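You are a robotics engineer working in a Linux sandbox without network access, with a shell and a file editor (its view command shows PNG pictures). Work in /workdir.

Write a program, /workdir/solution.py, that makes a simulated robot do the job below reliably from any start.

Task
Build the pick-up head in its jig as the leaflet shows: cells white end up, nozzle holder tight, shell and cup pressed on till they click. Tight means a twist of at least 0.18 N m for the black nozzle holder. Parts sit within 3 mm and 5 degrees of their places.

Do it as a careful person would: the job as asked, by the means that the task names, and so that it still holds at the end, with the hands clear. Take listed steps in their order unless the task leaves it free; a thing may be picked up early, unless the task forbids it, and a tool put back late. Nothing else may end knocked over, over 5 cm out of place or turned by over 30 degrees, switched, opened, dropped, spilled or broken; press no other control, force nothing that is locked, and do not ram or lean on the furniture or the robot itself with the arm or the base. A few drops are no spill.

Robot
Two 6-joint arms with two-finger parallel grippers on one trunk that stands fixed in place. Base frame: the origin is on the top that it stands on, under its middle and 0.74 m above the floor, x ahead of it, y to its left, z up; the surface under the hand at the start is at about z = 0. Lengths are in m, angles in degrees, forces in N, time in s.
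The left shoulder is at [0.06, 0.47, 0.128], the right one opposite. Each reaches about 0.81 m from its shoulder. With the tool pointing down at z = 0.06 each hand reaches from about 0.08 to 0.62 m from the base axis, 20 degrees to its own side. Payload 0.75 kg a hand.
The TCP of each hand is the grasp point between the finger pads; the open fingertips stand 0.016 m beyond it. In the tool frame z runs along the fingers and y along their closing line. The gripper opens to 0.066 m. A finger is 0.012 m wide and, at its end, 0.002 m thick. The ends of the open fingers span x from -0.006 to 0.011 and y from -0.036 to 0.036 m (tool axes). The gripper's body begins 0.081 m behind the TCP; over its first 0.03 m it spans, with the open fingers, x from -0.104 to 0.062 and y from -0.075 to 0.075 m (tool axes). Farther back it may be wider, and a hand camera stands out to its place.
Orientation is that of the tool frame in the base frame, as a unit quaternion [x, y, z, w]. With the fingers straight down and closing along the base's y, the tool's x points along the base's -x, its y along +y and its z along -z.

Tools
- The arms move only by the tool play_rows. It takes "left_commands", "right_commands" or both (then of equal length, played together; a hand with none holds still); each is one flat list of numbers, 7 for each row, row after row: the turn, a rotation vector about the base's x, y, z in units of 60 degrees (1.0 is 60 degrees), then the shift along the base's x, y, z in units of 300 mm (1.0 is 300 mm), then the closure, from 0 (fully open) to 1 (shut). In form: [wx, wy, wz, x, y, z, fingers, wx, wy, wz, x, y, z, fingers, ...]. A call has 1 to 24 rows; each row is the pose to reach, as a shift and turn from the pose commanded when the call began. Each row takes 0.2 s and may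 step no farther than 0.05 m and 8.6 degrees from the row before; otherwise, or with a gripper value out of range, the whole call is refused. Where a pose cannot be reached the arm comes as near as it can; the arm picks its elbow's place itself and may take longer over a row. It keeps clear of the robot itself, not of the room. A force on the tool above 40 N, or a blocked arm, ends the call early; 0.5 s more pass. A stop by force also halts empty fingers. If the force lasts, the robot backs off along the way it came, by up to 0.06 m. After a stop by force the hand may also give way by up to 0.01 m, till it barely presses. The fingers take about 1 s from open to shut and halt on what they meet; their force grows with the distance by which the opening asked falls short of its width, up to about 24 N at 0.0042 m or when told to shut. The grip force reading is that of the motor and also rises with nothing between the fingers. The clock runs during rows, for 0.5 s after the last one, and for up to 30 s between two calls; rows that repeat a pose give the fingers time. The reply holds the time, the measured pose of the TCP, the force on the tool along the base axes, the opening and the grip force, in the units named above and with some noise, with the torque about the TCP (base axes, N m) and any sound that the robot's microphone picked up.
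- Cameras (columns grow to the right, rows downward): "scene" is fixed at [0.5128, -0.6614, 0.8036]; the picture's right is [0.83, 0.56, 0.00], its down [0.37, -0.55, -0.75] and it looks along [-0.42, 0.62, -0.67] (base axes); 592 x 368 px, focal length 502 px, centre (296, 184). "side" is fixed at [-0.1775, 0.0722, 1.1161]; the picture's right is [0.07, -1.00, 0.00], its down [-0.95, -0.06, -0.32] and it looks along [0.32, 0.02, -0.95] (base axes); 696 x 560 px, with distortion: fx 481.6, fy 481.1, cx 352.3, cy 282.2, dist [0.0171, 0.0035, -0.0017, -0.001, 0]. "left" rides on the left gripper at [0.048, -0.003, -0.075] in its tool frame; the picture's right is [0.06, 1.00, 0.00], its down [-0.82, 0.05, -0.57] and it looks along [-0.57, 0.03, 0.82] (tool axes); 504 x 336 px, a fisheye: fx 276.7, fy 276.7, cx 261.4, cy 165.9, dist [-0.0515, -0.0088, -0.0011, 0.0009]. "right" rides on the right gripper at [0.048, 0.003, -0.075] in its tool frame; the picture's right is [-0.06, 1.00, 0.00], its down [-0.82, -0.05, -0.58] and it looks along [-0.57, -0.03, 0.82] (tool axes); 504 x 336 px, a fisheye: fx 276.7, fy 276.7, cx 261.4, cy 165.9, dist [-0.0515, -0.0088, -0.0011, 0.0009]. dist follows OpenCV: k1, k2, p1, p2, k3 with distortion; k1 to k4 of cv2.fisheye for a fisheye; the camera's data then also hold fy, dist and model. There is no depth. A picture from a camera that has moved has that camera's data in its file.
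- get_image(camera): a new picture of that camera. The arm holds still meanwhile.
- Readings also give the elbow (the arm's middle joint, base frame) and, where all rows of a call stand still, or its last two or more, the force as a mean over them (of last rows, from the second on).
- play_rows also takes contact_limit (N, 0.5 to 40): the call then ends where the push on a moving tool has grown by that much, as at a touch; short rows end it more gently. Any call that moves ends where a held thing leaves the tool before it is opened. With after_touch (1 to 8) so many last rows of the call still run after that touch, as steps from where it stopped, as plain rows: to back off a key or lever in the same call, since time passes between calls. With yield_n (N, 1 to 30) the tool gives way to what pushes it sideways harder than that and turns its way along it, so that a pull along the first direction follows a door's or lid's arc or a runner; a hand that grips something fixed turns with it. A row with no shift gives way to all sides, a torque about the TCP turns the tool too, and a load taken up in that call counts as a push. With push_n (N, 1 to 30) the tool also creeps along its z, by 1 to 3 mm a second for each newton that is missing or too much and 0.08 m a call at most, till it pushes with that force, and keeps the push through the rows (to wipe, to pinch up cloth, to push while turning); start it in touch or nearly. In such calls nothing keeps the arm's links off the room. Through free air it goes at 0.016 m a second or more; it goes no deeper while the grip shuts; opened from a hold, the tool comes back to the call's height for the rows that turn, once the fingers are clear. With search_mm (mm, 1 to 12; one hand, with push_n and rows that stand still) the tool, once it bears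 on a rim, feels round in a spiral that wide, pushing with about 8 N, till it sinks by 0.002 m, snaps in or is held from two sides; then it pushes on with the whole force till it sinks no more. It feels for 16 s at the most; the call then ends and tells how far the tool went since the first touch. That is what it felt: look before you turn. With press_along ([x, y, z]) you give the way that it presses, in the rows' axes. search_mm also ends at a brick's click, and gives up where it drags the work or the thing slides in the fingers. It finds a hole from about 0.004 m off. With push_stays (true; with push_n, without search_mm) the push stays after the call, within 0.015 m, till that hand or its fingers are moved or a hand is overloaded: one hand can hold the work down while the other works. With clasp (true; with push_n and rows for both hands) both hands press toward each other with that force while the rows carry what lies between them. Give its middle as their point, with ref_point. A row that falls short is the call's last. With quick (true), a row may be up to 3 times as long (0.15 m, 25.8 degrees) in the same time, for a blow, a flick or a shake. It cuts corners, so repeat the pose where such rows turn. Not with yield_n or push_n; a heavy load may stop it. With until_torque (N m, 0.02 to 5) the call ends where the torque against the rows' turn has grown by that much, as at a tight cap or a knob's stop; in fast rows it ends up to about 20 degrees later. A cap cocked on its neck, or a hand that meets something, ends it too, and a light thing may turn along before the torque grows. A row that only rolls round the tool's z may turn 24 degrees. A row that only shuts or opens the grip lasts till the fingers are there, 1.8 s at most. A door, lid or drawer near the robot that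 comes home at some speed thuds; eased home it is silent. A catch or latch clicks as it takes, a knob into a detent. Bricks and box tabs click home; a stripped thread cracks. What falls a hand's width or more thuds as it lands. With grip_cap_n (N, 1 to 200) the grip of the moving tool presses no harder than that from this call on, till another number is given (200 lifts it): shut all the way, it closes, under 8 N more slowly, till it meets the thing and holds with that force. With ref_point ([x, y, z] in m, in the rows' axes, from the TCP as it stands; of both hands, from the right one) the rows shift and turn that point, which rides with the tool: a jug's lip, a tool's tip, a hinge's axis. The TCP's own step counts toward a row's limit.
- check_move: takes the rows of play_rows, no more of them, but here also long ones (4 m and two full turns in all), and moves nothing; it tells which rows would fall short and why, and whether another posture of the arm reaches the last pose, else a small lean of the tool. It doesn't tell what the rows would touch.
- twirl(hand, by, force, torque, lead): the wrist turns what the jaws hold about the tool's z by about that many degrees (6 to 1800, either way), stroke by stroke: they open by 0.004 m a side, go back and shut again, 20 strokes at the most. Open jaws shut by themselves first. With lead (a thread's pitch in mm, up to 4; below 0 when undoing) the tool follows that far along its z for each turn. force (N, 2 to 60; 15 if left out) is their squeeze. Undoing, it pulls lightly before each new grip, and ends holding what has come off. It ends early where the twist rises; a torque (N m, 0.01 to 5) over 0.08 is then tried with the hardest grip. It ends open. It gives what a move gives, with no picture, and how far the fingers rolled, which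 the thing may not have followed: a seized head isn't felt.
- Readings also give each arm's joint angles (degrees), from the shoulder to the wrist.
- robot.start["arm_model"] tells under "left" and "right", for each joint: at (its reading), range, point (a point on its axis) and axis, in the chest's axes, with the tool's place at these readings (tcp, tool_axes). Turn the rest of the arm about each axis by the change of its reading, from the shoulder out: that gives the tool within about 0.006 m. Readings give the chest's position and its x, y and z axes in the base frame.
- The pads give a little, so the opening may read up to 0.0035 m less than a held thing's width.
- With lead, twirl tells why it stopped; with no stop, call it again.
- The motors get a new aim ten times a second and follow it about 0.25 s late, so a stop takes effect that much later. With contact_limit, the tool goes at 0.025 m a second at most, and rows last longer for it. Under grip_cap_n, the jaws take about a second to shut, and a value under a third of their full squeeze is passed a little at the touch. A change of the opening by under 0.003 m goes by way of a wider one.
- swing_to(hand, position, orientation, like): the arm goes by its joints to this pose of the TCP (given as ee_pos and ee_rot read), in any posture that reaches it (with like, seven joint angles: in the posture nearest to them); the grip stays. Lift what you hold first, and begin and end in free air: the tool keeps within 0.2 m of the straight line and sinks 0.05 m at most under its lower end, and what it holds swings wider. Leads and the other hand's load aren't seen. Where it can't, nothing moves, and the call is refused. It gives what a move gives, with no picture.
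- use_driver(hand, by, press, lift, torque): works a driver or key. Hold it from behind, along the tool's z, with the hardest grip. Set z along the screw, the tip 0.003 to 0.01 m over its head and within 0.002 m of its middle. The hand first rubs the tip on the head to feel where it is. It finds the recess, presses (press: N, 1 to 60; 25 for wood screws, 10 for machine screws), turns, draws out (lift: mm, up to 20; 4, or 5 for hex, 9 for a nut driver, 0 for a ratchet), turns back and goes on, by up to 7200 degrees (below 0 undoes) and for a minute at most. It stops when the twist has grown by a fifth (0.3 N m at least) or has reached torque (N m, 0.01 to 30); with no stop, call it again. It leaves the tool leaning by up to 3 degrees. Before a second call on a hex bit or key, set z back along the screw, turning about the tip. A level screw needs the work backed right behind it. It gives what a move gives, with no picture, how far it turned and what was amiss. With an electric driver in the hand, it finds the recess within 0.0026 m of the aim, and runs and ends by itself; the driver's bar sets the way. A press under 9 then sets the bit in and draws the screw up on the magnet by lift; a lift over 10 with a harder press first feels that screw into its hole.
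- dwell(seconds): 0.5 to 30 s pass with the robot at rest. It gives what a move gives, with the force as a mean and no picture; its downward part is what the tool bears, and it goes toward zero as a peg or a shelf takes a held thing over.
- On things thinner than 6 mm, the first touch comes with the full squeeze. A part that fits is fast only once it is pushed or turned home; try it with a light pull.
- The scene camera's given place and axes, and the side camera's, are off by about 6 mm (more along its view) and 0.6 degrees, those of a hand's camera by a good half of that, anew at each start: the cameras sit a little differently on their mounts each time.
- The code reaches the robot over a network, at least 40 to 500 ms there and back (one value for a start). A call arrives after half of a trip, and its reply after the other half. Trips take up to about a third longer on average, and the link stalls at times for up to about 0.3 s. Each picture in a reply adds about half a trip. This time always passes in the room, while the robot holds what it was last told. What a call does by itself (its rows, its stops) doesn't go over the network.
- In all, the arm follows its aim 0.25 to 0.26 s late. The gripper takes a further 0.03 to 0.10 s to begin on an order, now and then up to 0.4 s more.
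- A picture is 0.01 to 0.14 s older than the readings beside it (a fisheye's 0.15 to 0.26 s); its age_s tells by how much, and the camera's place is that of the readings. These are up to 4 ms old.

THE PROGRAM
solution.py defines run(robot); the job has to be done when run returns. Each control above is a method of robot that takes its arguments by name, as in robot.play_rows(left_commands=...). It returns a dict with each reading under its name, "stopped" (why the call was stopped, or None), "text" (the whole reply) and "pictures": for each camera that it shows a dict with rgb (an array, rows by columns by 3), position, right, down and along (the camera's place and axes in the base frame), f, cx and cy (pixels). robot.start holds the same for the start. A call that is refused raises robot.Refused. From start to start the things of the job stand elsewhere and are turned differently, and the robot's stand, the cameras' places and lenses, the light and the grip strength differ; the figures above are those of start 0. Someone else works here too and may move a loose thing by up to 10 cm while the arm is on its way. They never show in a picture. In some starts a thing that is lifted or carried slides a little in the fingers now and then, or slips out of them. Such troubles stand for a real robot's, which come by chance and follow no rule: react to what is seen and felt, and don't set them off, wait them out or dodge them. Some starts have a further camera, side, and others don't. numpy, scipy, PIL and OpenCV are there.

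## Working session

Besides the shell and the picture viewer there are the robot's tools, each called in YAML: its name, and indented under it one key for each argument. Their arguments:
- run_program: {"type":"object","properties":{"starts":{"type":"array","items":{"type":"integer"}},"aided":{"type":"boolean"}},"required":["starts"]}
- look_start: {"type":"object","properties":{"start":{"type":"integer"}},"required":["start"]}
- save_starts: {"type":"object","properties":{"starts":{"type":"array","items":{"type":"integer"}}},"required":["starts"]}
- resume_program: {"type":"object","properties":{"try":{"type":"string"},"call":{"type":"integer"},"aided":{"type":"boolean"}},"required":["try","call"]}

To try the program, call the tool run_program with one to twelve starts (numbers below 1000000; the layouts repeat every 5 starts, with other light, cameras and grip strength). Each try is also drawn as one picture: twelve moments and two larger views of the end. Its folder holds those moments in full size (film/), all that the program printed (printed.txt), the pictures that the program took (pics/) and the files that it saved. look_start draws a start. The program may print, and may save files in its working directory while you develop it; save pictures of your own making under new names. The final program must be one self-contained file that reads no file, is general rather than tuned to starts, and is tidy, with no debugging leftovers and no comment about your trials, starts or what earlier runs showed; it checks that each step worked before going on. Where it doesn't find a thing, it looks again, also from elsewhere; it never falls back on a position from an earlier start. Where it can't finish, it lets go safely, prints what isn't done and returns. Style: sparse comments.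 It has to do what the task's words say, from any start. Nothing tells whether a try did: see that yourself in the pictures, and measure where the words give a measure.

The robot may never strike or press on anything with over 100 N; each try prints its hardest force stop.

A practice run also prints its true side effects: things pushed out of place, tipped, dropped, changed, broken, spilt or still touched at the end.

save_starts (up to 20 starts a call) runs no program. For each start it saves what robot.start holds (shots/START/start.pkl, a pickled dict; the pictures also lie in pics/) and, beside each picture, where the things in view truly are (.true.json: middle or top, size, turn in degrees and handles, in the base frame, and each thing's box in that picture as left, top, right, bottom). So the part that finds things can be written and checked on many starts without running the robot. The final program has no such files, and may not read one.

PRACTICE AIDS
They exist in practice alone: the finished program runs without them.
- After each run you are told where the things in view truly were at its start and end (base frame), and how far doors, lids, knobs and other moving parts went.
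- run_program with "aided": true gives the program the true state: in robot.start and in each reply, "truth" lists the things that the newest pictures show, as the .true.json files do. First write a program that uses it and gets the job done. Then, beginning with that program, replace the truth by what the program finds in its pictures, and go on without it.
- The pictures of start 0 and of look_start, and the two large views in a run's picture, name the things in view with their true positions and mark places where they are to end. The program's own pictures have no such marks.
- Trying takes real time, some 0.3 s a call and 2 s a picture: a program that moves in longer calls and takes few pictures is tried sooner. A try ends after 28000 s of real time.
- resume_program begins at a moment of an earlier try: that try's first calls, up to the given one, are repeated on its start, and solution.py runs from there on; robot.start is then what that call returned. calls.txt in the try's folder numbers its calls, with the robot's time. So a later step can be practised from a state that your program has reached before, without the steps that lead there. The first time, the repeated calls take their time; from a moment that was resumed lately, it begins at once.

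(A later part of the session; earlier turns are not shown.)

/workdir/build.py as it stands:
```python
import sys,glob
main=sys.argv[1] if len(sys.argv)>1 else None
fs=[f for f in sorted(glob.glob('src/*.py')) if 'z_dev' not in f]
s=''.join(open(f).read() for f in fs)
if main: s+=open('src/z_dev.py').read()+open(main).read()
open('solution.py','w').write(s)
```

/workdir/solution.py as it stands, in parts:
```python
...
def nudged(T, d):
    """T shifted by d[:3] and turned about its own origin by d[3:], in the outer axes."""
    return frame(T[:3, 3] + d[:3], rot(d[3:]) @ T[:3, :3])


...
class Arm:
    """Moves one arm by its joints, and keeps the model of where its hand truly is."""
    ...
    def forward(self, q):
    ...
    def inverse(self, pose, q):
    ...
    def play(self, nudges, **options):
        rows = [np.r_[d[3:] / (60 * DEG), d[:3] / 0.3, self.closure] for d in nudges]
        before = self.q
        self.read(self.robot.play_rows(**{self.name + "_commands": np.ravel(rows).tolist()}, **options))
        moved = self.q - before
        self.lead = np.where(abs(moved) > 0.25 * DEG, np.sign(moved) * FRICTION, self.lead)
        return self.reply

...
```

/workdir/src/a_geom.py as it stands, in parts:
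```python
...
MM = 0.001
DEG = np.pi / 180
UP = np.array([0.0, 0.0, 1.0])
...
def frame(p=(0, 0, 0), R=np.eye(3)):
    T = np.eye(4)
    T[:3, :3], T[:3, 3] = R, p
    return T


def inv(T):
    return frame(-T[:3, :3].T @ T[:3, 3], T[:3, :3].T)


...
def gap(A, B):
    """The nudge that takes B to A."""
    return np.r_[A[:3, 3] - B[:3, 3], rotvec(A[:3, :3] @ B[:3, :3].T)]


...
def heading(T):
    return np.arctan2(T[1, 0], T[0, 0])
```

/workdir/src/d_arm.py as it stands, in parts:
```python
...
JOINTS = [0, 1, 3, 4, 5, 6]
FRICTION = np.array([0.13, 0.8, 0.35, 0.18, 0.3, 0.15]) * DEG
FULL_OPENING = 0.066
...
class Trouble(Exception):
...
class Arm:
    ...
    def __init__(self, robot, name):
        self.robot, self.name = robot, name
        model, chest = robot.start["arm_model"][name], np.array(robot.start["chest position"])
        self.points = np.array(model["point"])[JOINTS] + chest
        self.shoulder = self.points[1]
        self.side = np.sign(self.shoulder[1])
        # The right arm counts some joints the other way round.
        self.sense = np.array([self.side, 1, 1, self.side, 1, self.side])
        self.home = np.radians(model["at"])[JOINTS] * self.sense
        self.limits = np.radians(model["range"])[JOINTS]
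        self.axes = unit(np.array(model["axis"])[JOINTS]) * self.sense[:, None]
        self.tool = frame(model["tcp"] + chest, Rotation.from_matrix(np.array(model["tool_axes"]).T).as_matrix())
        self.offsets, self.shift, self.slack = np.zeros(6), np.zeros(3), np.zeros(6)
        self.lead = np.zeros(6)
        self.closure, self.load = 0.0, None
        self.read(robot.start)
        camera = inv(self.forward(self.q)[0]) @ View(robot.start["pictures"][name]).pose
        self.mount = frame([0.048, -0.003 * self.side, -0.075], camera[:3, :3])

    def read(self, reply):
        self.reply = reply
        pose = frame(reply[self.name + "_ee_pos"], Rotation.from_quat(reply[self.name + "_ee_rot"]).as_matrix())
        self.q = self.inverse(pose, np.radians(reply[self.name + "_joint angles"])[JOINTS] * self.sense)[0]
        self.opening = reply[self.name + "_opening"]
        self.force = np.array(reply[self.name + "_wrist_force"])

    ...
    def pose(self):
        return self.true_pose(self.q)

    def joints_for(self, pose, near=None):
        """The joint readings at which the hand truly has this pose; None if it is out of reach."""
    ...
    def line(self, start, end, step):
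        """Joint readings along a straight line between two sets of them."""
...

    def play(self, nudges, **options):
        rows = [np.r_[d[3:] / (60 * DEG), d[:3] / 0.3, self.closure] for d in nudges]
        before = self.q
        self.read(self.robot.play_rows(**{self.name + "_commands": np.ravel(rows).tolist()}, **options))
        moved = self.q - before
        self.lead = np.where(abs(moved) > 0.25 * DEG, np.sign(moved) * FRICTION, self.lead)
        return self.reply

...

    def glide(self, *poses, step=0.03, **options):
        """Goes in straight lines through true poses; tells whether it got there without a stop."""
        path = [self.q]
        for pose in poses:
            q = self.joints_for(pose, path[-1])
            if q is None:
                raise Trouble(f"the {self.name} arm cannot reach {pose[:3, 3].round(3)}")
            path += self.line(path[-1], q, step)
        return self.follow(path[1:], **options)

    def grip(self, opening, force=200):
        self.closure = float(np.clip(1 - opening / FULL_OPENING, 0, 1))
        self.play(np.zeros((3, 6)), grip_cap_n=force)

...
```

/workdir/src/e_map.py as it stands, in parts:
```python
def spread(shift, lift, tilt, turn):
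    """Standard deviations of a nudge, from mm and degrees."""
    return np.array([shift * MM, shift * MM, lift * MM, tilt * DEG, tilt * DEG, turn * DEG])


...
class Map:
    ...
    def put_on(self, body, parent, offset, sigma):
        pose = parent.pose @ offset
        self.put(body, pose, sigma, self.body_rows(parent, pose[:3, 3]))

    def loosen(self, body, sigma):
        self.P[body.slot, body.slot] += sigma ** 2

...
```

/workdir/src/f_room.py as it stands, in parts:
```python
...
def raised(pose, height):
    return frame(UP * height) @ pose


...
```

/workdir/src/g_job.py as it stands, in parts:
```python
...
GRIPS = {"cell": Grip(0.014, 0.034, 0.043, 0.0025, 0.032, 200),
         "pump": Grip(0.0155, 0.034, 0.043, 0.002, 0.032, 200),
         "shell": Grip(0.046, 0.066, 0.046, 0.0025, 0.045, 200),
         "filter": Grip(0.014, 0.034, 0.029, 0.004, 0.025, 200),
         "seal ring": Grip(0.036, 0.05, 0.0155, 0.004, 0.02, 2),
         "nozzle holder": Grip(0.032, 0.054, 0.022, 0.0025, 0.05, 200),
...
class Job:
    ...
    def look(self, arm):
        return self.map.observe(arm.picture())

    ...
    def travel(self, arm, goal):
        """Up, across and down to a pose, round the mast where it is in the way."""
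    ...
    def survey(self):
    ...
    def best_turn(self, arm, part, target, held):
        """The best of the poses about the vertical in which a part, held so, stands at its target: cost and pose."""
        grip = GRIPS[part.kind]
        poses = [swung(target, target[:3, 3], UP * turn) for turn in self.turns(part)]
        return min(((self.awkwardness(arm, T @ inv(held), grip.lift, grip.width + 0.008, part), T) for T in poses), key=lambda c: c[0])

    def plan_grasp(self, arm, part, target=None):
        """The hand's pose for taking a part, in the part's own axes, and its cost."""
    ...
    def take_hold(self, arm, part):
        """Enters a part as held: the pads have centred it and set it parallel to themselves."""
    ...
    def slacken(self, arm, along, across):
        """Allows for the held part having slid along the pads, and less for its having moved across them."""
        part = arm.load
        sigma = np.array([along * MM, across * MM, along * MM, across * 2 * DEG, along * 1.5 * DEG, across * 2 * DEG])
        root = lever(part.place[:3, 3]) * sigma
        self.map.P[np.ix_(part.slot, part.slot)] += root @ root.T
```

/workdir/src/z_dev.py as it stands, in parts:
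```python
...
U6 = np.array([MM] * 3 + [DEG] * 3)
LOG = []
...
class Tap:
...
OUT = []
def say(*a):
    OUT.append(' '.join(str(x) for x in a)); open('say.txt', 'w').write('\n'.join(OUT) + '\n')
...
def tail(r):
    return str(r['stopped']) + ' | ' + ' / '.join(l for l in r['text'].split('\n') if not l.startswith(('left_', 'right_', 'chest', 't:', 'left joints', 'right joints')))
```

```bash
cd /workdir; python3 - <<'E'
import re
s=open('src/d_arm.py').read()
s=s.replace("FRICTION = np.array([0.13, 0.8, 0.35, 0.18, 0.3, 0.15]) * DEG","FRICTION = np.array([0.15, 0.5, 0.35, 0.15, 0.25, 0.15]) * DEG")
s=s.replace("rows = [np.r_[d[3:] / (60 * DEG), d[:3] / 0.3, self.closure] for d in nudges]","rows = [np.r_[d[3:] / (60 * DEG), d[:3] / 0.3, self.closure] for d in np.asarray(nudges, float)]")
open('src/d_arm.py','w').write(s)
E
cat > x_cell.py <<'E'
def truth(arm, name):
    return [(t['centre'], t['tilt']) for t in LOG[-1][2].get('truth', []) if name in t['name']]
def pick(job, arm, part, target):
    grip = GRIPS[part.kind]
    cost, hold = job.plan_grasp(arm, part, target)
    say('pick', part.kind, arm.name, round(cost, 2), 'lean', np.arccos(-hold[2, 2]) / DEG, 'yaw', heading(part.pose @ hold) / DEG + 180)
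    arm.closure = 1 - grip.opening / FULL_OPENING
    job.travel(arm, raised(part.pose @ hold, grip.lift)); job.look(arm)
    arm.glide(raised(part.pose @ hold, grip.lift - .005), part.pose @ hold, step=.008); job.look(arm)
    for k in range(4):
        e = gap(arm.pose, part.pose @ hold); say(' at grasp', e / U6)
        if np.linalg.norm(e[:3] * [1, 1, .5]) < .001: break
        arm.glide(part.pose @ hold)
    arm.grip(0, grip.force); say(' grip', arm.opening, arm.reply[arm.name + '_grip_force'], gap(arm.pose, part.pose @ hold) / U6)
    job.take_hold(arm, part); say(' held', part.place[:3, 3] / MM, part.place[:2, 2] / DEG)
    arm.glide(raised(arm.pose, grip.lift), step=.006); say(' lifted', arm.opening, tail(arm.reply)); job.look(arm)

def run(robot):
    job = Job(Tap(robot))
    try:
        job.survey(); say(job.room.foot[::8])
        arm = job.arms[0 if job.jig.pose[1, 3] > 0 else 1]
        holes = [(9.6, 9.5), (9.6, -9.5), (-9.4, 0)]
        for part, h in zip(job.parts[:3], holes):
            off = frame(np.r_[h, 19.2] * MM)
            pick(job, arm, part, job.plate.pose @ off @ frame(-UP * .015))
            for b in job.groups[1]:
                if b[0].holder is None and b[0].pose[2, 3] < .008: job.map.loosen(b[0], spread(1.5, .1, .2, 1))
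            cost, T = job.best_turn(arm, part, job.plate.pose @ off @ frame(-UP * .015), part.place)
            rel = inv(job.plate.pose) @ raised(T, .015)
            goal = lambda z: raised(job.plate.pose @ rel, z) @ inv(part.place)
            err = lambda z: gap(arm.pose @ part.place, raised(job.plate.pose @ rel, z)) / U6
            say('place', cost, 'yaw', heading(goal(0)) / DEG + 180)
            job.travel(arm, goal(.02)); job.slacken(arm, .3, .05); job.look(arm); say(' err', err(0))
            arm.glide(goal(.016), goal(.008), step=.004); job.look(arm); say(' err', err(0))
            for k in range(8):
                e = err(.004)
                if np.hypot(*e[:2]) < .6 and abs(e[2]) < 1.5: break
                arm.glide(goal(.004)); say(' settle', err(0))
            job.look(arm); say(' err', err(0), truth(arm, part.kind))
            arm.play(np.zeros((3, 6)), push_n=8, search_mm=3); say(' search', err(0), arm.force, tail(arm.reply))
            job.slacken(arm, 2, .3); job.look(arm); say(' err', err(0), truth(arm, part.kind))
            arm.grip(GRIPS[part.kind].width + .008); say(' open', err(0), tail(arm.reply))
            arm.load = None
            job.map.put_on(part, job.plate, off @ frame(-UP * .015), spread(.4, 4, .7, .1))
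            arm.glide(raised(arm.pose, .035), step=.008); job.look(arm)
            say(' result', gap(part.pose, job.plate.pose @ off) / U6, truth(arm, part.kind))
    finally: pickle.dump((robot.start, LOG), open('log.pkl', 'wb'))
E
python3 build.py x_cell.py
```

```text
(no output)
```

run_program:
  starts: [0]
  aided: true

```text
start 0: the program ran to its end; ended at 213 s after 105 calls; force stops 0; side effects: none; picture: runs/013_start0/film.png
truly, at the start (base frame, m): purple cell middle [0.015, 0.256, 0.029], turned 103.0 degrees; purple cell middle [0.026, 0.212, 0.029], turned 103.0 degrees; small air pump middle [0.036, 0.168, 0.03], turned 103.0 degrees; yellow filter middle [0.046, 0.124, 0.016], turned 103.0 degrees; green seal ring middle [0.171, -0.023, 0.015], turned 82.0 degrees; white shell middle [0.164, 0.212, 0.035], turned -95.0 degrees; black nozzle holder middle [0.117, -0.131, 0.026], turned 128.0 degrees; red suction cup middle [0.211, -0.146, 0.009], turned 115.0 degrees; leaflet middle [0.439, -0.53, 0.133], turned -90.0 degrees; white sample box right lid wing middle [0.201, -0.499, 0.002], turned to 0.0 degrees (shut 90.0, open 0.0); white sample box right back ear middle [0.212, -0.6, 0.002], turned to 0.0 degrees (shut 90.0, open 0.0); white sample box right side middle [0.212, -0.702, 0.002], turned to -0.0 degrees (shut 90.0, open 0.0); white sample box lid middle [0.1, -0.502, 0.002], turned to -0.0 degrees (shut 90.0, open 0.0); white sample box lid flap middle [0.1, -0.41, 0.002], turned to 0.0 degrees (shut 90.0, open 0.0); white sample box back wall middle [0.1, -0.599, 0.002], turned to -0.0 degrees (shut 90.0, open 0.0); grey end plate middle [0.14, 0.09, 0.018], turned -90.0 degrees
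truly, at the end (base frame, m): purple cell middle [0.15, 0.081, 0.039], turned 124.0 degrees; purple cell middle [0.144, 0.132, 0.025], turned -68.0 degrees; small air pump middle [0.131, 0.09, 0.04], turned -164.0 degrees; yellow filter middle [0.047, 0.13, 0.016], turned 103.0 degrees; green seal ring middle [0.171, -0.023, 0.015], turned 82.0 degrees; white shell middle [0.164, 0.212, 0.035], turned -95.0 degrees; black nozzle holder middle [0.117, -0.131, 0.026], turned 128.0 degrees; red suction cup middle [0.211, -0.146, 0.009], turned 115.0 degrees; grey end plate middle [0.14, 0.09, 0.018], turned -90.0 degrees; seal rest middle [0.171, -0.023, 0.008], turned -98.0 degrees; parts block middle [0.031, 0.195, 0.007], turned -77.0 degrees; leaflet middle [0.439, -0.53, 0.133], turned -90.0 degrees; leaflet middle [0.425, -0.046, 0.133], turned -83.0 degrees; white sample box right lid wing middle [0.201, -0.499, 0.002], turned to 0.0 degrees (shut 90.0, open 0.0); white sample box lid flap middle [0.1, -0.41, 0.002], turned to 0.0 degrees (shut 90.0, open 0.0); white sample box lid middle [0.1, -0.502, 0.002], turned to -0.0 degrees (shut 90.0, open 0.0)
truly, parts that move: white sample box right lid wing turns from 90 (shut) to 0 (open) degrees: 0 at the start, 0 to 0 on the way, 0 at the end; white sample box right back ear turns from 90 (shut) to 0 (open) degrees: 0 at the start, 0 to 0 on the way, 0 at the end; white sample box right side turns from 90 (shut) to 0 (open) degrees: -0 at the start, -0 to -0 on the way, -0 at the end; white sample box lid turns from 90 (shut) to 0 (open) degrees: -0 at the start, -0 to -0 on the way, -0 at the end; white sample box lid flap turns from 90 (shut) to 0 (open) degrees: 0 at the start, 0 to 0 on the way, 0 at the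 end; white sample box back wall turns from 90 (shut) to 0 (open) degrees: -0 at the start, -0 to -0 on the way, -0 at the end; white sample box left back ear turns from 90 (shut) to 0 (open) degrees: 0 at the start, 0 to 0 on the way, 0 at the end
```

```bash
cd /workdir; cat runs/013_start0/say.txt
```

```text
[0.39 0.39 0.37 0.36 0.36 0.35 0.35 0.34 0.34 0.34 0.33 0.33 0.33 0.33 0.4  0.4  0.4  0.4 ]
pick cell left 0.01 lean 0.0 yaw 252.8100719059995
 look11 c32 [-0.74  1.15  0.45  0.01 -0.03 -0.3 ] rack:0.93 jig:0.80 shel:0.68 cell:0.94 cell:0.83 pump:0.56 filt:0.92 
 look12 c34 [-0.44 -0.45 -0.22 -0.06  0.06  0.19] rack:0.97 shel:0.67 cell:0.79 cell:0.74 pump:0.73 
 at grasp [-1.41  1.44 -0.72 -0.16 -0.24  0.24]
 at grasp [-0.28  2.03 -2.14  0.31 -0.04 -0.74]
 at grasp [-0.87 -1.13  1.77 -0.15  0.07 -0.1 ]
 at grasp [-1.68 -1.8   1.78 -0.21  0.02  0.31]
 grip 0.0132 23.9 [-0.28  1.82 -1.01  0.24  0.05 -0.84]
 held [ 0.7   0.   41.98] [ 0.22 -0.  ]
 lifted 0.0132 None | 
 look13 c41 [-0.17 -0.31  0.53  0.01 -0.06  0.02] cell:0.69 rack:0.91 jig:0.85 shel:0.68 cell:0.00 held [ 0.48 -0.18 41.67] [0.66 0.21]
place 0.004466348555617261 yaw 268.7714555626881
 look14 c43 [-0.17 -0.54 -0.78  0.12  0.06  0.01] cell:0.79 jig:0.71 rack:0.96 end :0.92 rest:0.97 seal:0.81 nozz:1.00 pump:0.00 filt:0.88 held [ 0.38 -0.21 41.84] [0.87 0.32]
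 err [ 0.6   0.04 17.26 -0.03  0.1   0.34]
 look15 c45 [-0.05 -0.01  0.12 -0.05  0.02 -0.01] cell:0.69 jig:0.77 rack:0.96 end :0.89 rest:1.00 seal:0.84 nozz:0.93 filt:0.88 held [ 0.35 -0.16 41.8 ] [0.94 0.25]
 err [-1.19 -0.92  5.48 -0.05 -0.06 -0.03]
 settle [-0.05 -1.4   2.73 -0.38 -0.09  0.01]
 settle [-0.67  1.39  3.    0.27 -0.08 -0.01]
 settle [-0.42  0.22  3.94  0.19  0.   -0.02]
 look16 c49 [ 0.13  0.03 -0.03 -0.01 -0.03 -0.03] cell:0.61 jig:0.77 rack:0.94 end :0.96 rest:1.00 seal:0.80 nozz:0.92 filt:0.91 held [ 0.29 -0.18 41.75] [1.06 0.27]
 err [-0.27  0.15  3.97  0.04 -0.02 -0.11] [([0.016, 0.26, 0.029], 0), ([0.15, 0.099, 0.055], 1)]
 search [ 1.61 -4.65 -3.93 -1.1  -0.25  2.83] [-0.1  8.1 11.2] None | the left tool went since the first touch: [0.0005, 0.0, -0.0044]
 look17 c51 [-0.4   0.08 -0.13 -0.03  0.04  0.03] cell:0.58 jig:0.77 rack:0.92 end :0.94 rest:0.97 seal:0.76 filt:0.88 held [-0.45 -0.09 41.23] [0.98 0.33]
 err [ 1.22 -5.19 -3.53 -1.05 -0.21  2.86] [([0.016, 0.26, 0.029], 0), ([0.151, 0.095, 0.052], 3)]
 open [-2.03 -5.11 -8.73 -0.3   0.04  2.63] None | 
 look18 c54 [ 0.47  0.33  0.18 -0.03 -0.03  0.02] jig:0.81 rack:0.95 end :0.80 rest:0.99 seal:0.62 nozz:0.90 cell:0.00 filt:0.97 cup:0.95 
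 result [  0.01   0.05 -15.     0.    -0.    -0.  ] [([0.016, 0.26, 0.029], 0), ([0.144, 0.125, 0.026], 121)]
pick cell left 0.61 lean 11.999999999999986 yaw 242.69582017248837
 look19 c56 [ 0.07 -0.2   0.68  0.01 -0.08 -0.06] rack:0.97 shel:0.61 cell:0.97 
 look20 c58 [-0.37  0.13 -0.58 -0.04  0.05 -0.  ] rack:0.95 shel:0.57 cell:0.69 
 at grasp [ 2.23 -1.7  -5.43  0.38 -0.14 -0.12]
 at grasp [ 1.79 -1.44 -0.31 -0.51  0.01  0.01]
 at grasp [ 2.11  0.81 -0.32  0.13 -0.12 -0.09]
 at grasp [ 0.88  0.76 -0.21  0.05 -0.16 -0.25]
 grip 0.013 23.8 [ 0.17  0.39  0.1   0.07 -0.15 -0.35]
 held [-6.97 -0.   42.05] [12.04  0.  ]
 lifted 0.013 None | 
 look21 c65 [ 0.4  -0.24  0.39 -0.08 -0.09  0.02] cell:0.78 rack:0.95 shel:0.75 held [-6.8   0.01 41.83] [12.36  0.02]
place 0.02442995422968858 yaw 269.37102731684604
 look22 c67 [-0.5  -0.6  -0.66  0.16  0.16 -0.08] cell:0.83 jig:0.83 rack:0.95 end :0.81 rest:1.00 seal:0.59 filt:1.00 held [-6.69  0.   41.52] [12.49  0.06]
 err [ 0.87 -3.02 18.59  0.01 -0.15 -0.23]
 look23 c69 [ 0.19  0.16  0.08 -0.05  0.14  0.08] cell:0.85 jig:0.82 rack:0.94 end :1.00 rest:0.99 seal:0.71 cell:0.00 filt:0.88 held [-6.7   0.   41.44] [12.57  0.07]
 err [-2.71  5.79  0.92  1.13  0.7   0.09]
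 settle [-1.96  4.66  0.84  0.81  0.54  0.08]
 settle [-0.52  3.35  0.64  0.64 -0.23 -0.08]
 settle [ 5.11  2.27  2.1   0.2  -0.23  0.33]
 settle [ 3.5   1.27  4.32  0.3  -0.12  0.22]
 settle [ 3.24 -0.52  4.1  -0.19 -0.13  0.32]
 settle [ 2.3   0.19  3.8  -0.03  0.03  0.34]
 settle [ 0.86  0.21  3.8  -0.01  0.05  0.26]
 settle [ 0.75  0.3   3.8  -0.02  0.06  0.18]
 look24 c78 [ 0.12  0.03 -0.09  0.02  0.05  0.02] cell:0.86 jig:0.90 rack:0.94 end :0.73 rest:1.00 seal:0.72 cell:0.00 filt:0.97 held [-6.7   0.05 41.38] [12.63  0.03]
 err [ 0.83  0.33  3.77 -0.06  0.07  0.21] [([0.151, 0.08, 0.055], 0), ([0.144, 0.125, 0.026], 121)]
 search [  1.04   2.91 -14.93  -1.43  -0.25   0.3 ] [-0.9  2.4 12. ] None | the left tool went since the first touch: [0.0002, 0.0011, -0.0027]
 look25 c80 [-0.54 -0.23  0.2   0.05  0.   -0.11] cell:0.75 jig:0.84 rack:0.90 end :0.96 rest:0.98 seal:0.62 cell:0.00 filt:0.97 held [-9.4   0.07 40.77] [14.79  0.02]
 err [  0.41  -0.24 -14.66  -3.61  -0.2    0.17] [([0.15, 0.082, 0.039], 3), ([0.144, 0.13, 0.025], 117)]
 open [ -0.01   1.85 -21.13  -2.63  -0.06   0.29] None | 
 look26 c83 [ 0.6   0.09  0.18 -0.02 -0.09  0.03] jig:0.82 rack:0.84 end :0.66 rest:0.99 seal:0.68 cell:0.00 cell:0.91 filt:0.94 
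 result [  0.22   0.19 -14.48   0.14   0.24   0.  ] [([0.15, 0.081, 0.039], 0), ([0.144, 0.13, 0.025], 117)]
pick pump left 2.71 lean 11.999999999999986 yaw 262.7223783055095
 look27 c85 [-0.45  0.22  0.64 -0.05  0.    0.  ] rack:0.98 jig:0.67 shel:0.97 end :0.00 pump:0.55 nozz:0.86 filt:0.94 
 look28 c87 [-0.54 -0.08 -0.29 -0.01  0.03  0.05] rack:0.97 jig:0.72 shel:0.84 pump:0.72 filt:0.91 
 at grasp [-0.83 -0.31 -4.43  1.07  0.2  -0.  ]
 at grasp [-0.49  0.2  -5.55  0.9   0.03 -0.13]
 at grasp [ 0.38 -0.18 -0.34  0.1   0.01  0.35]
 grip 0.015 24.2 [ 0.96  0.82 -0.57  0.17 -0.09  0.27]
 held [ 9.78 -0.   41.72] [-11.74   0.  ]
 lifted 0.015 None | 
 look29 c92 [-0.13  0.16  0.71  0.06 -0.1   0.1 ] pump:0.29 rack:0.99 jig:0.63 shel:0.97 end :0.00 held [ 9.78 -0.   41.72] [-11.74   0.  ]
place 1.532731713547118 yaw 0.06074565689471001
 look30 c95 [ 1.5   0.16 -0.79  0.08 -0.17 -0.23] pump:0.33 jig:0.87 end :0.67 rest:0.98 shel:0.91 seal:0.76 cup:0.96 held [ 9.78 -0.   41.72] [-11.74   0.  ]
 err [ 2.2   2.01 14.12  0.07 -0.39 -0.66]
 look31 c97 [0.16 0.01 0.08 0.04 0.03 0.  ] pump:0.00 jig:0.87 end :0.73 rest:0.94 shel:0.91 seal:0.76 cup:0.93 held [ 9.78 -0.   41.72] [-11.74   0.  ]
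 err [ 0.82  2.48  6.31  0.77 -0.23 -0.09]
 settle [ 0.53 -1.66  4.57 -0.4  -0.01  0.07]
 settle [ 0.3  -0.08  3.72 -0.16 -0.01 -0.01]
 look32 c100 [-0.04  0.08  0.02  0.06  0.02 -0.04] pump:0.00 jig:0.87 end :0.71 rest:0.99 shel:0.89 seal:0.72 cup:0.93 held [ 9.78 -0.   41.72] [-11.74   0.  ]
 err [ 0.22  0.04  3.74 -0.1   0.01 -0.06] [([0.131, 0.091, 0.057], 1)]
 search [  0.98  -0.1  -14.59  -0.74  -0.45  -1.64] [-1.3  1.2  6.8] None | the left tool went since the first touch: [0.0002, 0.0008, -0.0012]
 look33 c102 [-0.1   0.07 -0.04 -0.08  0.    0.01] pump:0.00 jig:0.86 end :0.66 rest:0.97 shel:0.94 seal:0.87 cell:0.00 cell:0.40 cup:0.82 held [ 9.78 -0.   41.72] [-11.74   0.  ]
 err [  0.9   -0.04 -14.62  -0.82  -0.44  -1.64] [([0.131, 0.091, 0.04], 1)]
 open [  6.38   2.69 -17.37  -0.21  -0.26  -1.22] None | 
 look34 c105 [ 0.31 -0.22 -0.13 -0.03 -0.12  0.01] jig:0.86 end :0.63 rest:0.99 shel:0.90 seal:0.74 pump:0.00 cell:0.00 cell:0.80 cup:1.00 
 result [  0.07   0.05 -15.     0.    -0.     0.  ] [([0.131, 0.09, 0.04], 0)]
```

```bash
cd /workdir; cat > t4.py <<'E'
import solution as S, numpy as np, pickle, sys
from solution import *
st,L=pickle.load(open(f'runs/012_start0/log.pkl','rb')); h='left'
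class F: start=st
a=Arm(F,h); T=a.forward(a.q)[0]; qc=a.q; Q=[];C=[]
for i,(n,k,o) in enumerate(L):
    R=np.reshape(k[h+'_commands'],(-1,7)); r=R[-1]
    T=nudged(T,np.r_[r[3:6]*.3,r[:3]*60*DEG]); qc=a.inverse(T,qc)[0]; a.read(o); Q.append(a.q/DEG); C.append(qc/DEG)
Q=np.array(Q);C=np.array(C)
import matplotlib; matplotlib.use('Agg'); import matplotlib.pyplot as P
f,ax=P.subplots(6,1,figsize=(14,12))
for j in range(6): ax[j].plot(Q[1:,j],'.-'); ax[j].plot(C[1:,j],'-'); ax[j].grid()
P.tight_layout(); P.savefig('v/a.png',dpi=80)
print(L[5][2]['text'])
E
python3 t4.py
```

```text
Traceback (most recent call last):
  File "/workdir/t4.py", line 10, in <module>
    import matplotlib; matplotlib.use('Agg'); import matplotlib.pyplot as P
    ^^^^^^^^^^^^^^^^^
ModuleNotFoundError: No module named 'matplotlib'
```

```bash
cd /workdir; cat > plot.py <<'E'
import cv2, numpy as np
def plot(panels, out, W=1300, H=150):
    im=np.full((H*len(panels),W,3),255,np.uint8)
    for j,series in enumerate(panels):
        lo=min(np.min(s) for s in series); hi=max(np.max(s) for s in series)
        for s,c in zip(series,[(200,0,0),(0,0,220),(0,150,0),(0,0,0)]):
            p=np.c_[np.linspace(50,W-5,len(s)), H*(j+1)-6-(np.array(s)-lo)/(hi-lo+1e-9)*(H-12)].astype(np.int32)
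            cv2.polylines(im,[p],False,c,1,cv2.LINE_AA)
        cv2.putText(im,f'{hi:.1f}',(0,H*j+14),0,.4,(0,0,0)); cv2.putText(im,f'{lo:.1f}',(0,H*(j+1)-4),0,.4,(0,0,0)); im[H*j]=180
    cv2.imwrite(out,im)
E
sed -i '/^import matplotlib/,$d' t4.py; cat >> t4.py <<'E'
from plot import plot
plot([[Q[1:,j],C[1:,j]] for j in range(6)],'v/a.png')
print(L[5][2]['text'])
E
python3 t4.py
```

```text
t: 10.0
left_ee_pos: [0.1411, 0.0984, 0.1147]
left_ee_rot: [0.717, 0.697, 0.001, -0.007]
left_wrist_force: [0.2, 2.0, -0.3]
left_wrist_torque: [0.13, 0.01, -0.02]
left_opening: 0.066
left_grip_force: 0.1
left_joint angles: [77.5, 8.1, 0.0, 101.8, 0.3, 71.0, -14.3]
left_elbow: [0.082, 0.3711, 0.4172]
right_ee_pos: [0.3958, -0.4706, 0.2032]
right_ee_rot: [-0.001, 1.0, -0.001, -0.006]
right_wrist_force: [0.6, -0.4, 0.3]
right_wrist_torque: [-0.03, 0.08, 0.01]
right_opening: 0.066
right_grip_force: 0.0
right_joint angles: [-0.1, -3.8, 0.0, 99.2, -0.1, 85.4, -0.2]
right_elbow: [0.1, -0.4701, 0.431]
left joints allow a turn about the tool's z of: [160.0, -190.0]
chest position: [-0.0, -0.0, 0.128]
chest axes: [[1.0, 0.0, 0.0], [0.0, 1.0, 0.0], [0.0, 0.0, 1.0]]
```

View /workdir/v/a.png

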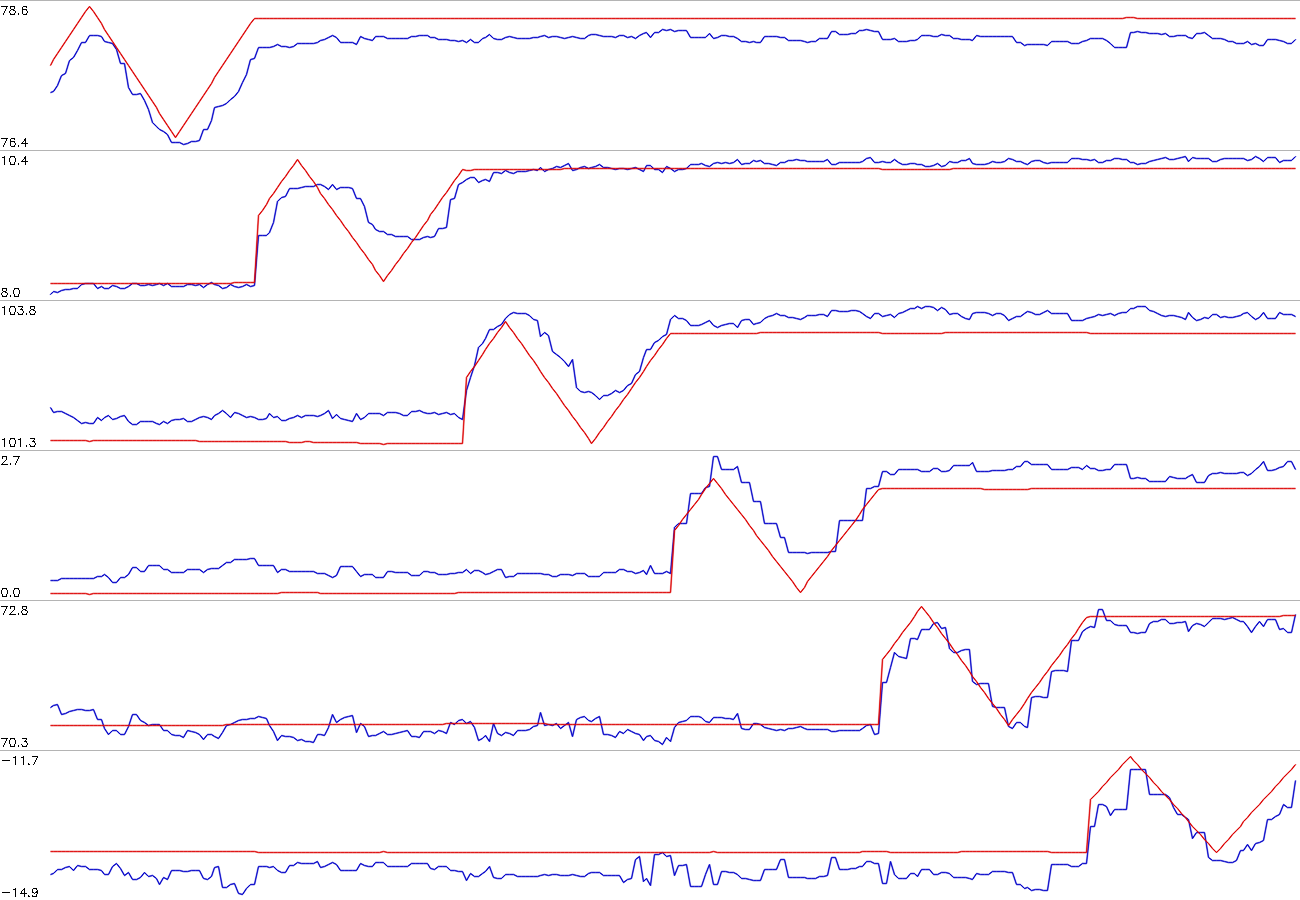

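```bash
cd /workdir; python3 - <<'E'
s=open('src/d_arm.py').read()
a=s.index("    def play(self, nudges"); b=s.index("    def glide(")
s=s[:a]+'''    def play(self, aims, **options):
        """Sends poses, as the readings would give them, for the motors to aim at."""
        rows = [np.r_[d[3:] / (60 * DEG), d[:3] / 0.3, self.closure] for d in (gap(T, self.aim) for T in aims)]
        self.read(self.robot.play_rows(**{self.name + "_commands": np.ravel(rows).tolist()}, **options))
        self.aim = self.forward(self.q)[0] if self.reply["stopped"] else aims[-1]
        return not self.reply["stopped"]

    def follow(self, path, **options):
        """Goes through these joint readings, with each aim led by what the joint's friction takes."""
        aim, last, way = self.inverse(self.aim, self.q)[0], self.q, np.zeros(6)
        while path:
            aims = [self.aim]
            while path and len(aims) < 20 and np.linalg.norm(gap(aims[-1], aims[0])[3:]) < 150 * DEG:
                q = path.pop(0)
                moving = abs(q - last) > 0.1 * DEG
                way, last = np.where(moving, np.sign(q - last), way), np.where(moving, q, last)
                aim = np.where(way != 0, q + way * FRICTION + self.droop, aim)
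                before = aims[-1]
                d = gap(self.forward(aim)[0], before)
                parts = int(max(np.linalg.norm(d[:3]) / 0.048, np.linalg.norm(d[3:]) / (8.4 * DEG))) + 1
                aims += [nudged(before, d * k / parts) for k in range(1, parts + 1)]
            if not self.play(aims[1:] + aims[-1:], **options):
                return False
        return True

'''+s[b:]
s=s.replace("        self.lead = np.zeros(6)\n","")
s=s.replace("        camera = inv(self.forward(self.q)[0]) @","        self.aim, self.droop = self.forward(self.q)[0], np.zeros(6)\n        camera = inv(self.aim) @")
s=s.replace("self.play(np.zeros((3, 6)), grip_cap_n=force)","self.play([self.aim] * 3, grip_cap_n=force)")
s=s.replace("FRICTION = np.array([0.15, 0.5, 0.35, 0.15, 0.25, 0.15]) * DEG","FRICTION = np.array([0.18, 0.5, 0.3, 0.1, 0.15, 0.1]) * DEG")
s=s.replace('''    def grip(self''','''    def come_down(self, pose, rise, step=0.004):
        """Comes down on a pose through free air from a little above it, and learns from the miss."""
        end = self.joints_for(pose, self.q)
        top = None if end is None else self.joints_for(raised(pose, rise), end)
        if top is None:
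            raise Trouble(f"the {self.name} arm cannot reach {pose[:3, 3].round(3)}")
        self.follow(self.line(self.q, top, 0.008) + self.line(top, end, step))
        self.droop += 0.5 * (end - self.q).clip(-0.6 * DEG, 0.6 * DEG)
        return gap(self.pose, pose)

    def shove(self, shift, rows, **options):
        """Shifts the aim from where it is."""
        return self.play([frame(shift * min(k / rows, 1)) @ self.aim for k in range(1, rows + 2)], **options)

    def grip(self''')
open('src/d_arm.py','w').write(s)
E
cat > x_cell.py <<'E'
def truth(arm, name):
    return [(t['centre'], t['tilt']) for t in LOG[-1][2].get('truth', []) if name in t['name']]
def pick(job, arm, part, target):
    grip = GRIPS[part.kind]
    cost, hold = job.plan_grasp(arm, part, target)
    say('pick', part.kind, arm.name, round(cost, 2), 'lean', np.arccos(-hold[2, 2]) / DEG, 'yaw', heading(part.pose @ hold) / DEG + 180)
    arm.closure = 1 - grip.opening / FULL_OPENING
    job.travel(arm, raised(part.pose @ hold, grip.lift + .01)); job.look(arm)
    say(' above', arm.come_down(raised(part.pose @ hold, .015), grip.lift - .01, .006) / U6, arm.droop / DEG); job.look(arm)
    for k in range(5):
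        e = arm.come_down(part.pose @ hold, .012); say(' at grasp', e / U6, arm.droop / DEG)
        if np.linalg.norm(e[:3] * [1, 1, .5]) < .001: break
    arm.grip(0, grip.force); say(' grip', arm.opening, arm.reply[arm.name + '_grip_force'], gap(arm.pose, part.pose @ hold) / U6)
    job.take_hold(arm, part); say(' held', part.place[:3, 3] / MM, part.place[:2, 2] / DEG)
    p = arm.pose
    arm.glide(raised(arm.pose, grip.lift), step=.004); say(' lifted', arm.opening, gap(arm.pose, p) / U6, tail(arm.reply)); job.look(arm)

def run(robot):
    job = Job(Tap(robot)); rng = np.random.default_rng(0)
    try:
        job.survey()
        arm = job.arms[0 if job.jig.pose[1, 3] > 0 else 1]
        holes = [(9.6, 9.5), (9.6, -9.5), (-9.4, 0)]
        for part, h in zip(job.parts[:1], holes):
            off = frame(np.r_[h, 19.2] * MM)
            pick(job, arm, part, job.plate.pose @ off @ frame(-UP * .015))
            cost, T = job.best_turn(arm, part, job.plate.pose @ off @ frame(-UP * .015), part.place)
            rel = inv(job.plate.pose) @ raised(T, .015)
            goal = lambda z: raised(job.plate.pose @ rel, z) @ inv(part.place)
            err = lambda z: gap(arm.pose @ part.place, raised(job.plate.pose @ rel, z)) / U6
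            job.travel(arm, goal(.025)); job.slacken(arm, .3, .05); job.look(arm)
            arm.come_down(goal(.008), .012); job.look(arm)
            for k in range(24):
                o = np.r_[rng.normal(size=2) * .8 * MM, 0]
                arm.come_down(frame(o) @ goal(.003), .01); job.look(arm); e0 = err(0); OUT.pop()
                arm.shove(-UP * .005, 3); e1 = err(0)
                arm.shove(-UP * .007, 3); e2 = err(0)
                say('dip', e0[:3], e1[:3], e2[:3], arm.force, part.place[:3, 3] / MM, part.place[:2, 2] / DEG)
                arm.shove(UP * .022, 5); job.slacken(arm, 1.5, .2); job.look(arm); OUT.pop()
            job.look(arm)
    finally: pickle.dump((robot.start, LOG), open('log.pkl', 'wb'))
E
python3 build.py x_cell.py
```

```text
(no output)
```

run_program:
  starts: [0]

```text
start 0: the program ran to its end; ended at 274 s after 189 calls; force stops 2, the hardest at 47 N; side effects: ph plate was pushed out of place; ph cell1 is still touched; picture: runs/014_start0/film.png
truly, at the start (base frame, m): purple cell middle [0.015, 0.256, 0.029], turned 103.0 degrees; purple cell middle [0.026, 0.212, 0.029], turned 103.0 degrees; small air pump middle [0.036, 0.168, 0.03], turned 103.0 degrees; yellow filter middle [0.046, 0.124, 0.016], turned 103.0 degrees; green seal ring middle [0.171, -0.023, 0.015], turned 82.0 degrees; white shell middle [0.164, 0.212, 0.035], turned -95.0 degrees; black nozzle holder middle [0.117, -0.131, 0.026], turned 128.0 degrees; red suction cup middle [0.211, -0.146, 0.009], turned 115.0 degrees; leaflet middle [0.439, -0.53, 0.133], turned -90.0 degrees; white sample box right lid wing middle [0.201, -0.499, 0.002], turned to 0.0 degrees (shut 90.0, open 0.0); white sample box right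 back ear middle [0.212, -0.6, 0.002], turned to 0.0 degrees (shut 90.0, open 0.0); white sample box right side middle [0.212, -0.702, 0.002], turned to -0.0 degrees (shut 90.0, open 0.0); white sample box lid middle [0.1, -0.502, 0.002], turned to -0.0 degrees (shut 90.0, open 0.0); white sample box lid flap middle [0.1, -0.41, 0.002], turned to 0.0 degrees (shut 90.0, open 0.0); white sample box back wall middle [0.1, -0.599, 0.002], turned to -0.0 degrees (shut 90.0, open 0.0); grey end plate middle [0.14, 0.09, 0.018], turned -90.0 degrees
truly, at the end (base frame, m): purple cell middle [0.015, 0.257, 0.029], turned 103.0 degrees; purple cell middle [0.151, 0.093, 0.061], turned 123.0 degrees; small air pump middle [0.036, 0.169, 0.03], turned 103.0 degrees; yellow filter middle [0.046, 0.125, 0.016], turned 103.0 degrees; green seal ring middle [0.171, -0.023, 0.015], turned 82.0 degrees; white shell middle [0.161, 0.214, 0.035], turned -96.0 degrees; black nozzle holder middle [0.117, -0.131, 0.026], turned 128.0 degrees; red suction cup middle [0.211, -0.146, 0.009], turned 115.0 degrees; grey end plate middle [0.136, 0.161, 0.015], turned -90.0 degrees; seal rest middle [0.171, -0.023, 0.008], turned -98.0 degrees; parts block middle [0.03, 0.191, 0.007], turned -77.0 degrees; leaflet middle [0.439, -0.53, 0.133], turned -90.0 degrees; leaflet middle [0.425, -0.046, 0.133], turned -83.0 degrees; white sample box right lid wing middle [0.201, -0.499, 0.002], turned to 0.0 degrees (shut 90.0, open 0.0); white sample box lid flap middle [0.1, -0.41, 0.002], turned to 0.0 degrees (shut 90.0, open 0.0); white sample box lid middle [0.1, -0.502, 0.002], turned to -0.0 degrees (shut 90.0, open 0.0)
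truly, parts that move: white sample box right lid wing turns from 90 (shut) to 0 (open) degrees: 0 at the start, 0 to 0 on the way, 0 at the end; white sample box right back ear turns from 90 (shut) to 0 (open) degrees: 0 at the start, 0 to 0 on the way, 0 at the end; white sample box right side turns from 90 (shut) to 0 (open) degrees: -0 at the start, -0 to -0 on the way, -0 at the end; white sample box lid turns from 90 (shut) to 0 (open) degrees: -0 at the start, -0 to -0 on the way, -0 at the end; white sample box lid flap turns from 90 (shut) to 0 (open) degrees: 0 at the start, 0 to 0 on the way, 0 at the end; white sample box back wall turns from 90 (shut) to 0 (open) degrees: -0 at the start, -0 to -0 on the way, -0 at the end; white sample box left back ear turns from 90 (shut) to 0 (open) degrees: 0 at the start, 0 to 0 on the way, 0 at the end
```

```bash
cd /workdir; cat runs/014_start0/say.txt
```

```text
pick cell left 0.01 lean 0.0 yaw 252.74870471467815
 look11 c32 [-0.02  0.49  0.89  0.07 -0.05 -0.43] rack:0.98 jig:0.87 shel:0.76 cell:0.90 cell:0.91 pump:0.74 filt:0.55 
 above [-0.33  2.59  0.59  0.22  0.37 -0.22] [ 0.08  0.21 -0.16 -0.23 -0.14  0.3 ]
 look12 c34 [-0.26 -0.02 -0.16  0.   -0.06  0.07] rack:0.96 jig:0.82 shel:0.67 cell:0.80 cell:0.79 pump:0.64 
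 at grasp [0.09 1.08 0.91 0.09 0.04 0.19] [ 0.1   0.34 -0.19 -0.27 -0.28  0.25]
 at grasp [-0.15  1.24 -1.79  0.08  0.02 -0.2 ] [ 0.08  0.3  -0.37 -0.28 -0.1   0.33]
 at grasp [-0.43 -0.67  0.58 -0.06  0.21 -0.06] [ 0.11  0.3  -0.3  -0.41 -0.13  0.48]
 grip 0.0132 24.4 [-0.32 -0.38  0.08 -0.06  0.21 -0.05]
 held [ 3.05  0.   43.08] [-0.12 -0.  ]
 lifted 0.0132 [ 0.92  1.16 30.73  0.22 -0.04  0.04] None | 
 look13 c40 [ 0.56 -0.76 -0.14 -0.11  0.02  0.16] cell:0.68 rack:0.93 jig:0.88 shel:0.77 cell:0.83 held [ 2.61  0.26 43.18] [ 0.66 -0.28]
 look14 c42 [-1.5  -0.08 -0.44  0.06  0.03  0.02] cell:0.88 jig:0.75 rack:0.93 end :0.91 rest:1.00 seal:0.71 nozz:0.88 filt:0.94 held [ 2.6   0.34 43.37] [ 0.71 -0.4 ]
 look15 c44 [-0.12  0.21  0.15  0.01  0.04  0.07] cell:0.80 jig:0.79 rack:0.94 end :0.86 rest:1.00 seal:0.83 nozz:1.00 filt:0.94 held [ 2.51  0.35 43.4 ] [ 0.8  -0.43]
dip [-0.4   0.08  0.26] [-0.03  0.35 -3.24] [ -0.17   0.4  -10.84] [-0.2 -0.5  1.9] [ 2.52  0.38 43.46] [ 0.75 -0.46]
dip [-1.   -3.26  4.95] [-0.63 -2.96 -0.95] [ 0.16 -5.47 -2.21] [-0.4 -0.9 18.1] [-0.46  0.36 44.01] [ 5.32 -0.45]
dip [-0.    1.81  0.87] [ 0.22  0.61 -3.67] [ 0.36  0.54 -9.86] [-0.2 -2.5  2.8] [-0.12  0.25 43.31] [ 4.71 -0.24]
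dip [ 1.28 -0.1   4.34] [ 1.4  -1.11  3.58] [ 0.91 -2.52  0.24] [-0.7  1.7 17.7] [ 0.22  0.41 43.61] [ 5.21 -0.51]
dip [ 0.66 -0.02  1.96] [ 1.32 -1.13 -2.41] [ 1.8  -1.59 -8.1 ] [ 0.  -0.2  4.2] [-2.42  0.41 42.52] [ 8.23 -0.5 ]
dip [0.21 1.76 9.85] [0.22 0.87 9.26] [ 0.68 -2.52  6.44] [ 0.4 -0.5 18.4] [-1.64  0.2  36.37] [11.81 -0.42]
dip [-0.37 -0.92  7.04] [ 0.2  -3.07  6.01] [ 1.97 -3.   -4.29] [ 1.1 -2.2  8.5] [ 1.36  0.23 34.04] [ 7.07 -0.56]
dip [-3.44 -0.24  0.35] [-2.57 -0.37 -2.94] [ -0.53  -1.32 -10.51] [1.2 0.1 2.1] [ 1.36  0.23 34.04] [ 7.07 -0.56]
dip [ 0.91 -1.38  5.  ] [ 1.6  -3.43  4.56] [ 2.03 -6.09  2.47] [-0.8 -0.6 17.7] [ 4.89  0.21 28.34] [-1.84 -0.24]
dip [ 1.67 -0.59  5.49] [ 2.29 -2.5   4.83] [ 2.46 -6.36  2.17] [-0.3  0.  20.1] [ 8.24  0.08 25.58] [-7.29 -0.02]
dip [-1.46 -0.75  5.96] [-0.51 -2.65  5.54] [-0.17 -5.64  3.25] [-0.9 -0.7 20. ] [ 9.85  0.09 22.47] [-16.95   0.12]
dip [-0.53  0.35  4.29] [ 0.19 -2.27  3.67] [ 0.46 -6.26  0.71] [-0.6 -1.4 18.8] [ 9.85  0.09 22.47] [-16.95   0.12]
dip [0.79 0.87 2.52] [ 1.05 -1.66  1.49] [ 1.1  -5.29 -2.41] [-0.5 -1.4 16.4] [ 9.85  0.09 22.47] [-16.95   0.12]
dip [-0.77  0.63 -0.  ] [ 0.03 -1.87 -1.82] [ 0.67 -6.86 -2.85] [ 1.5 -4.1 14.4] [ 9.85  0.09 22.47] [-16.95   0.12]
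dip [-1.64  0.81  2.45] [-0.51  0.47 -0.76] [ 0.28 -3.45 -2.52] [ 0.1  2.  14.4] [ 9.85  0.09 22.47] [-16.95   0.12]
dip [-3.68 -0.6   1.42] [-3.34 -3.33  0.22] [-2.58 -6.84 -2.69] [-0.6 -4.6 12.1] [ 9.85  0.09 22.47] [-16.95   0.12]
dip [-0.99  1.65  1.78] [-1.07  1.68 -3.34] [ -1.62   2.08 -10.85] [-0.2 -0.3  1.6] [11.64 -0.03 17.15] [-35.06   0.69]
dip [-1.21  1.63  1.77] [-0.5   0.77 -3.12] [ -0.99   2.25 -12.02] [ 0.4 -0.4  1.5] [11.64 -0.03 17.15] [-35.06   0.69]
dip [0.11 0.24 3.12] [-0.44  0.12 -2.23] [ -0.25   1.86 -10.31] [ 0.2 -0.5  2.1] [12.36 -0.02 18.39] [-36.99   0.03]
dip [-0.55  0.97  2.36] [ 0.14 -0.44  1.24] [ 0.81 -4.77  4.12] [-3.8  5.9 26.8] [12.32 -0.03 18.98] [-38.29  -0.14]
dip [-0.88  2.25  3.8 ] [-0.76 -0.87  5.97] [-0.71 -5.69  9.67] [-4.   7.7 35.6] [12.48  0.1  19.  ] [-39.53  -0.37]
dip [ 2.84 -0.91  4.53] [ 3.12 -4.14  6.37] [ 2.53 -8.16  9.18] [-5.5  8.  33.4] [12.48  0.1  19.  ] [-39.53  -0.37]
dip [ 1.21 -0.96  4.75] [ 1.71 -3.41  6.17] [ 1.52 -7.29  9.26] [-5.9  8.6 35.8] [12.48  0.1  19.  ] [-39.53  -0.37]
dip [0.43 0.98 4.1 ] [ 0.8  -2.28  6.51] [ 0.78 -7.14  9.57] [-6.9  7.8 37. ] [12.68  0.04 19.14] [-40.42  -0.41]
 look64 c189 [ 0.16 -0.19  0.33 -0.09  0.09  0.12] cell:0.00 rack:0.92 jig:0.87 end :0.00 rest:0.89 filt:0.14 held [12.68  0.04 19.14] [-40.42  -0.41]
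```

```bash
cd /workdir; cat > t4.py <<'E'
import solution as S, numpy as np, pickle, sys
from solution import *
st,L=pickle.load(open(f'runs/{sys.argv[1]}/log.pkl','rb')); h='left'
class F: start=st
a=Arm(F,h); T=a.forward(a.q)[0]; qc=a.q; D=[];Ta=[];FF=[]
for i,(n,k,o) in enumerate(L):
    if n!='play_rows' or h+'_commands' not in k: continue
    R=np.reshape(k[h+'_commands'],(-1,7)); r=R[-1]
    T=nudged(T,np.r_[r[3:6]*.3,r[:3]*60*DEG]); a.read(o); qc=a.inverse(T,a.q)[0]
    if o['stopped']: print(i,tail(o)); T=a.forward(a.q)[0]; continue
    w=np.r_[o[h+'_wrist_force'],o[h+'_wrist_torque']]
    if i<150: D.append(qc-a.q); Ta.append(-a.forward(a.q)[1].T@w)
D=np.array(D);Ta=np.array(Ta)
for j in range(6):
    c=np.polyfit(D[:,j],Ta[:,j],1); print(j,'K Nm/rad',c[0].round(1),'zero lead',(-c[1]/c[0]/DEG).round(2),'res',(Ta[:,j]-np.polyval(c,D[:,j])).std().round(3),'range',Ta[:,j].min().round(2),Ta[:,j].max().round(2))
from plot import plot
plot([[D[:,j]/DEG,Ta[:,j]/np.polyfit(D[:,j],Ta[:,j],1)[0]/DEG] for j in range(6)],'v/a.png')
E
python3 t4.py 014_start0
```

```text
168 stopped in row 2 (left hand): the force on the tool passed its limit at 47 N (the readings are from after the stop); the commanded pose is now the measured one | stops so far: 1, the hardest at 47 N / stopped in row 2 (left hand): the force on the tool passed its limit at 47 N (the readings are from after the stop); the commanded pose is now the measured one
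186 stopped in row 2 (left hand): the force on the tool passed its limit at 44 N (the readings are from after the stop); the commanded pose is now the measured one | stops so far: 2, the hardest at 47 N / stopped in row 2 (left hand): the force on the tool passed its limit at 44 N (the readings are from after the stop); the commanded pose is now the measured one
0 K Nm/rad 30.7 zero lead 0.3 res 0.233 range -0.67 0.79
1 K Nm/rad 169.7 zero lead -0.26 res 1.358 range -1.63 7.56
2 K Nm/rad 167.2 zero lead -0.54 res 1.241 range -2.09 5.75
3 K Nm/rad 13.8 zero lead -0.63 res 0.126 range -0.32 0.44
4 K Nm/rad 17.8 zero lead -0.42 res 0.504 range -1.19 1.4
5 K Nm/rad 0.6 zero lead 0.48 res 0.029 range -0.06 0.1
```

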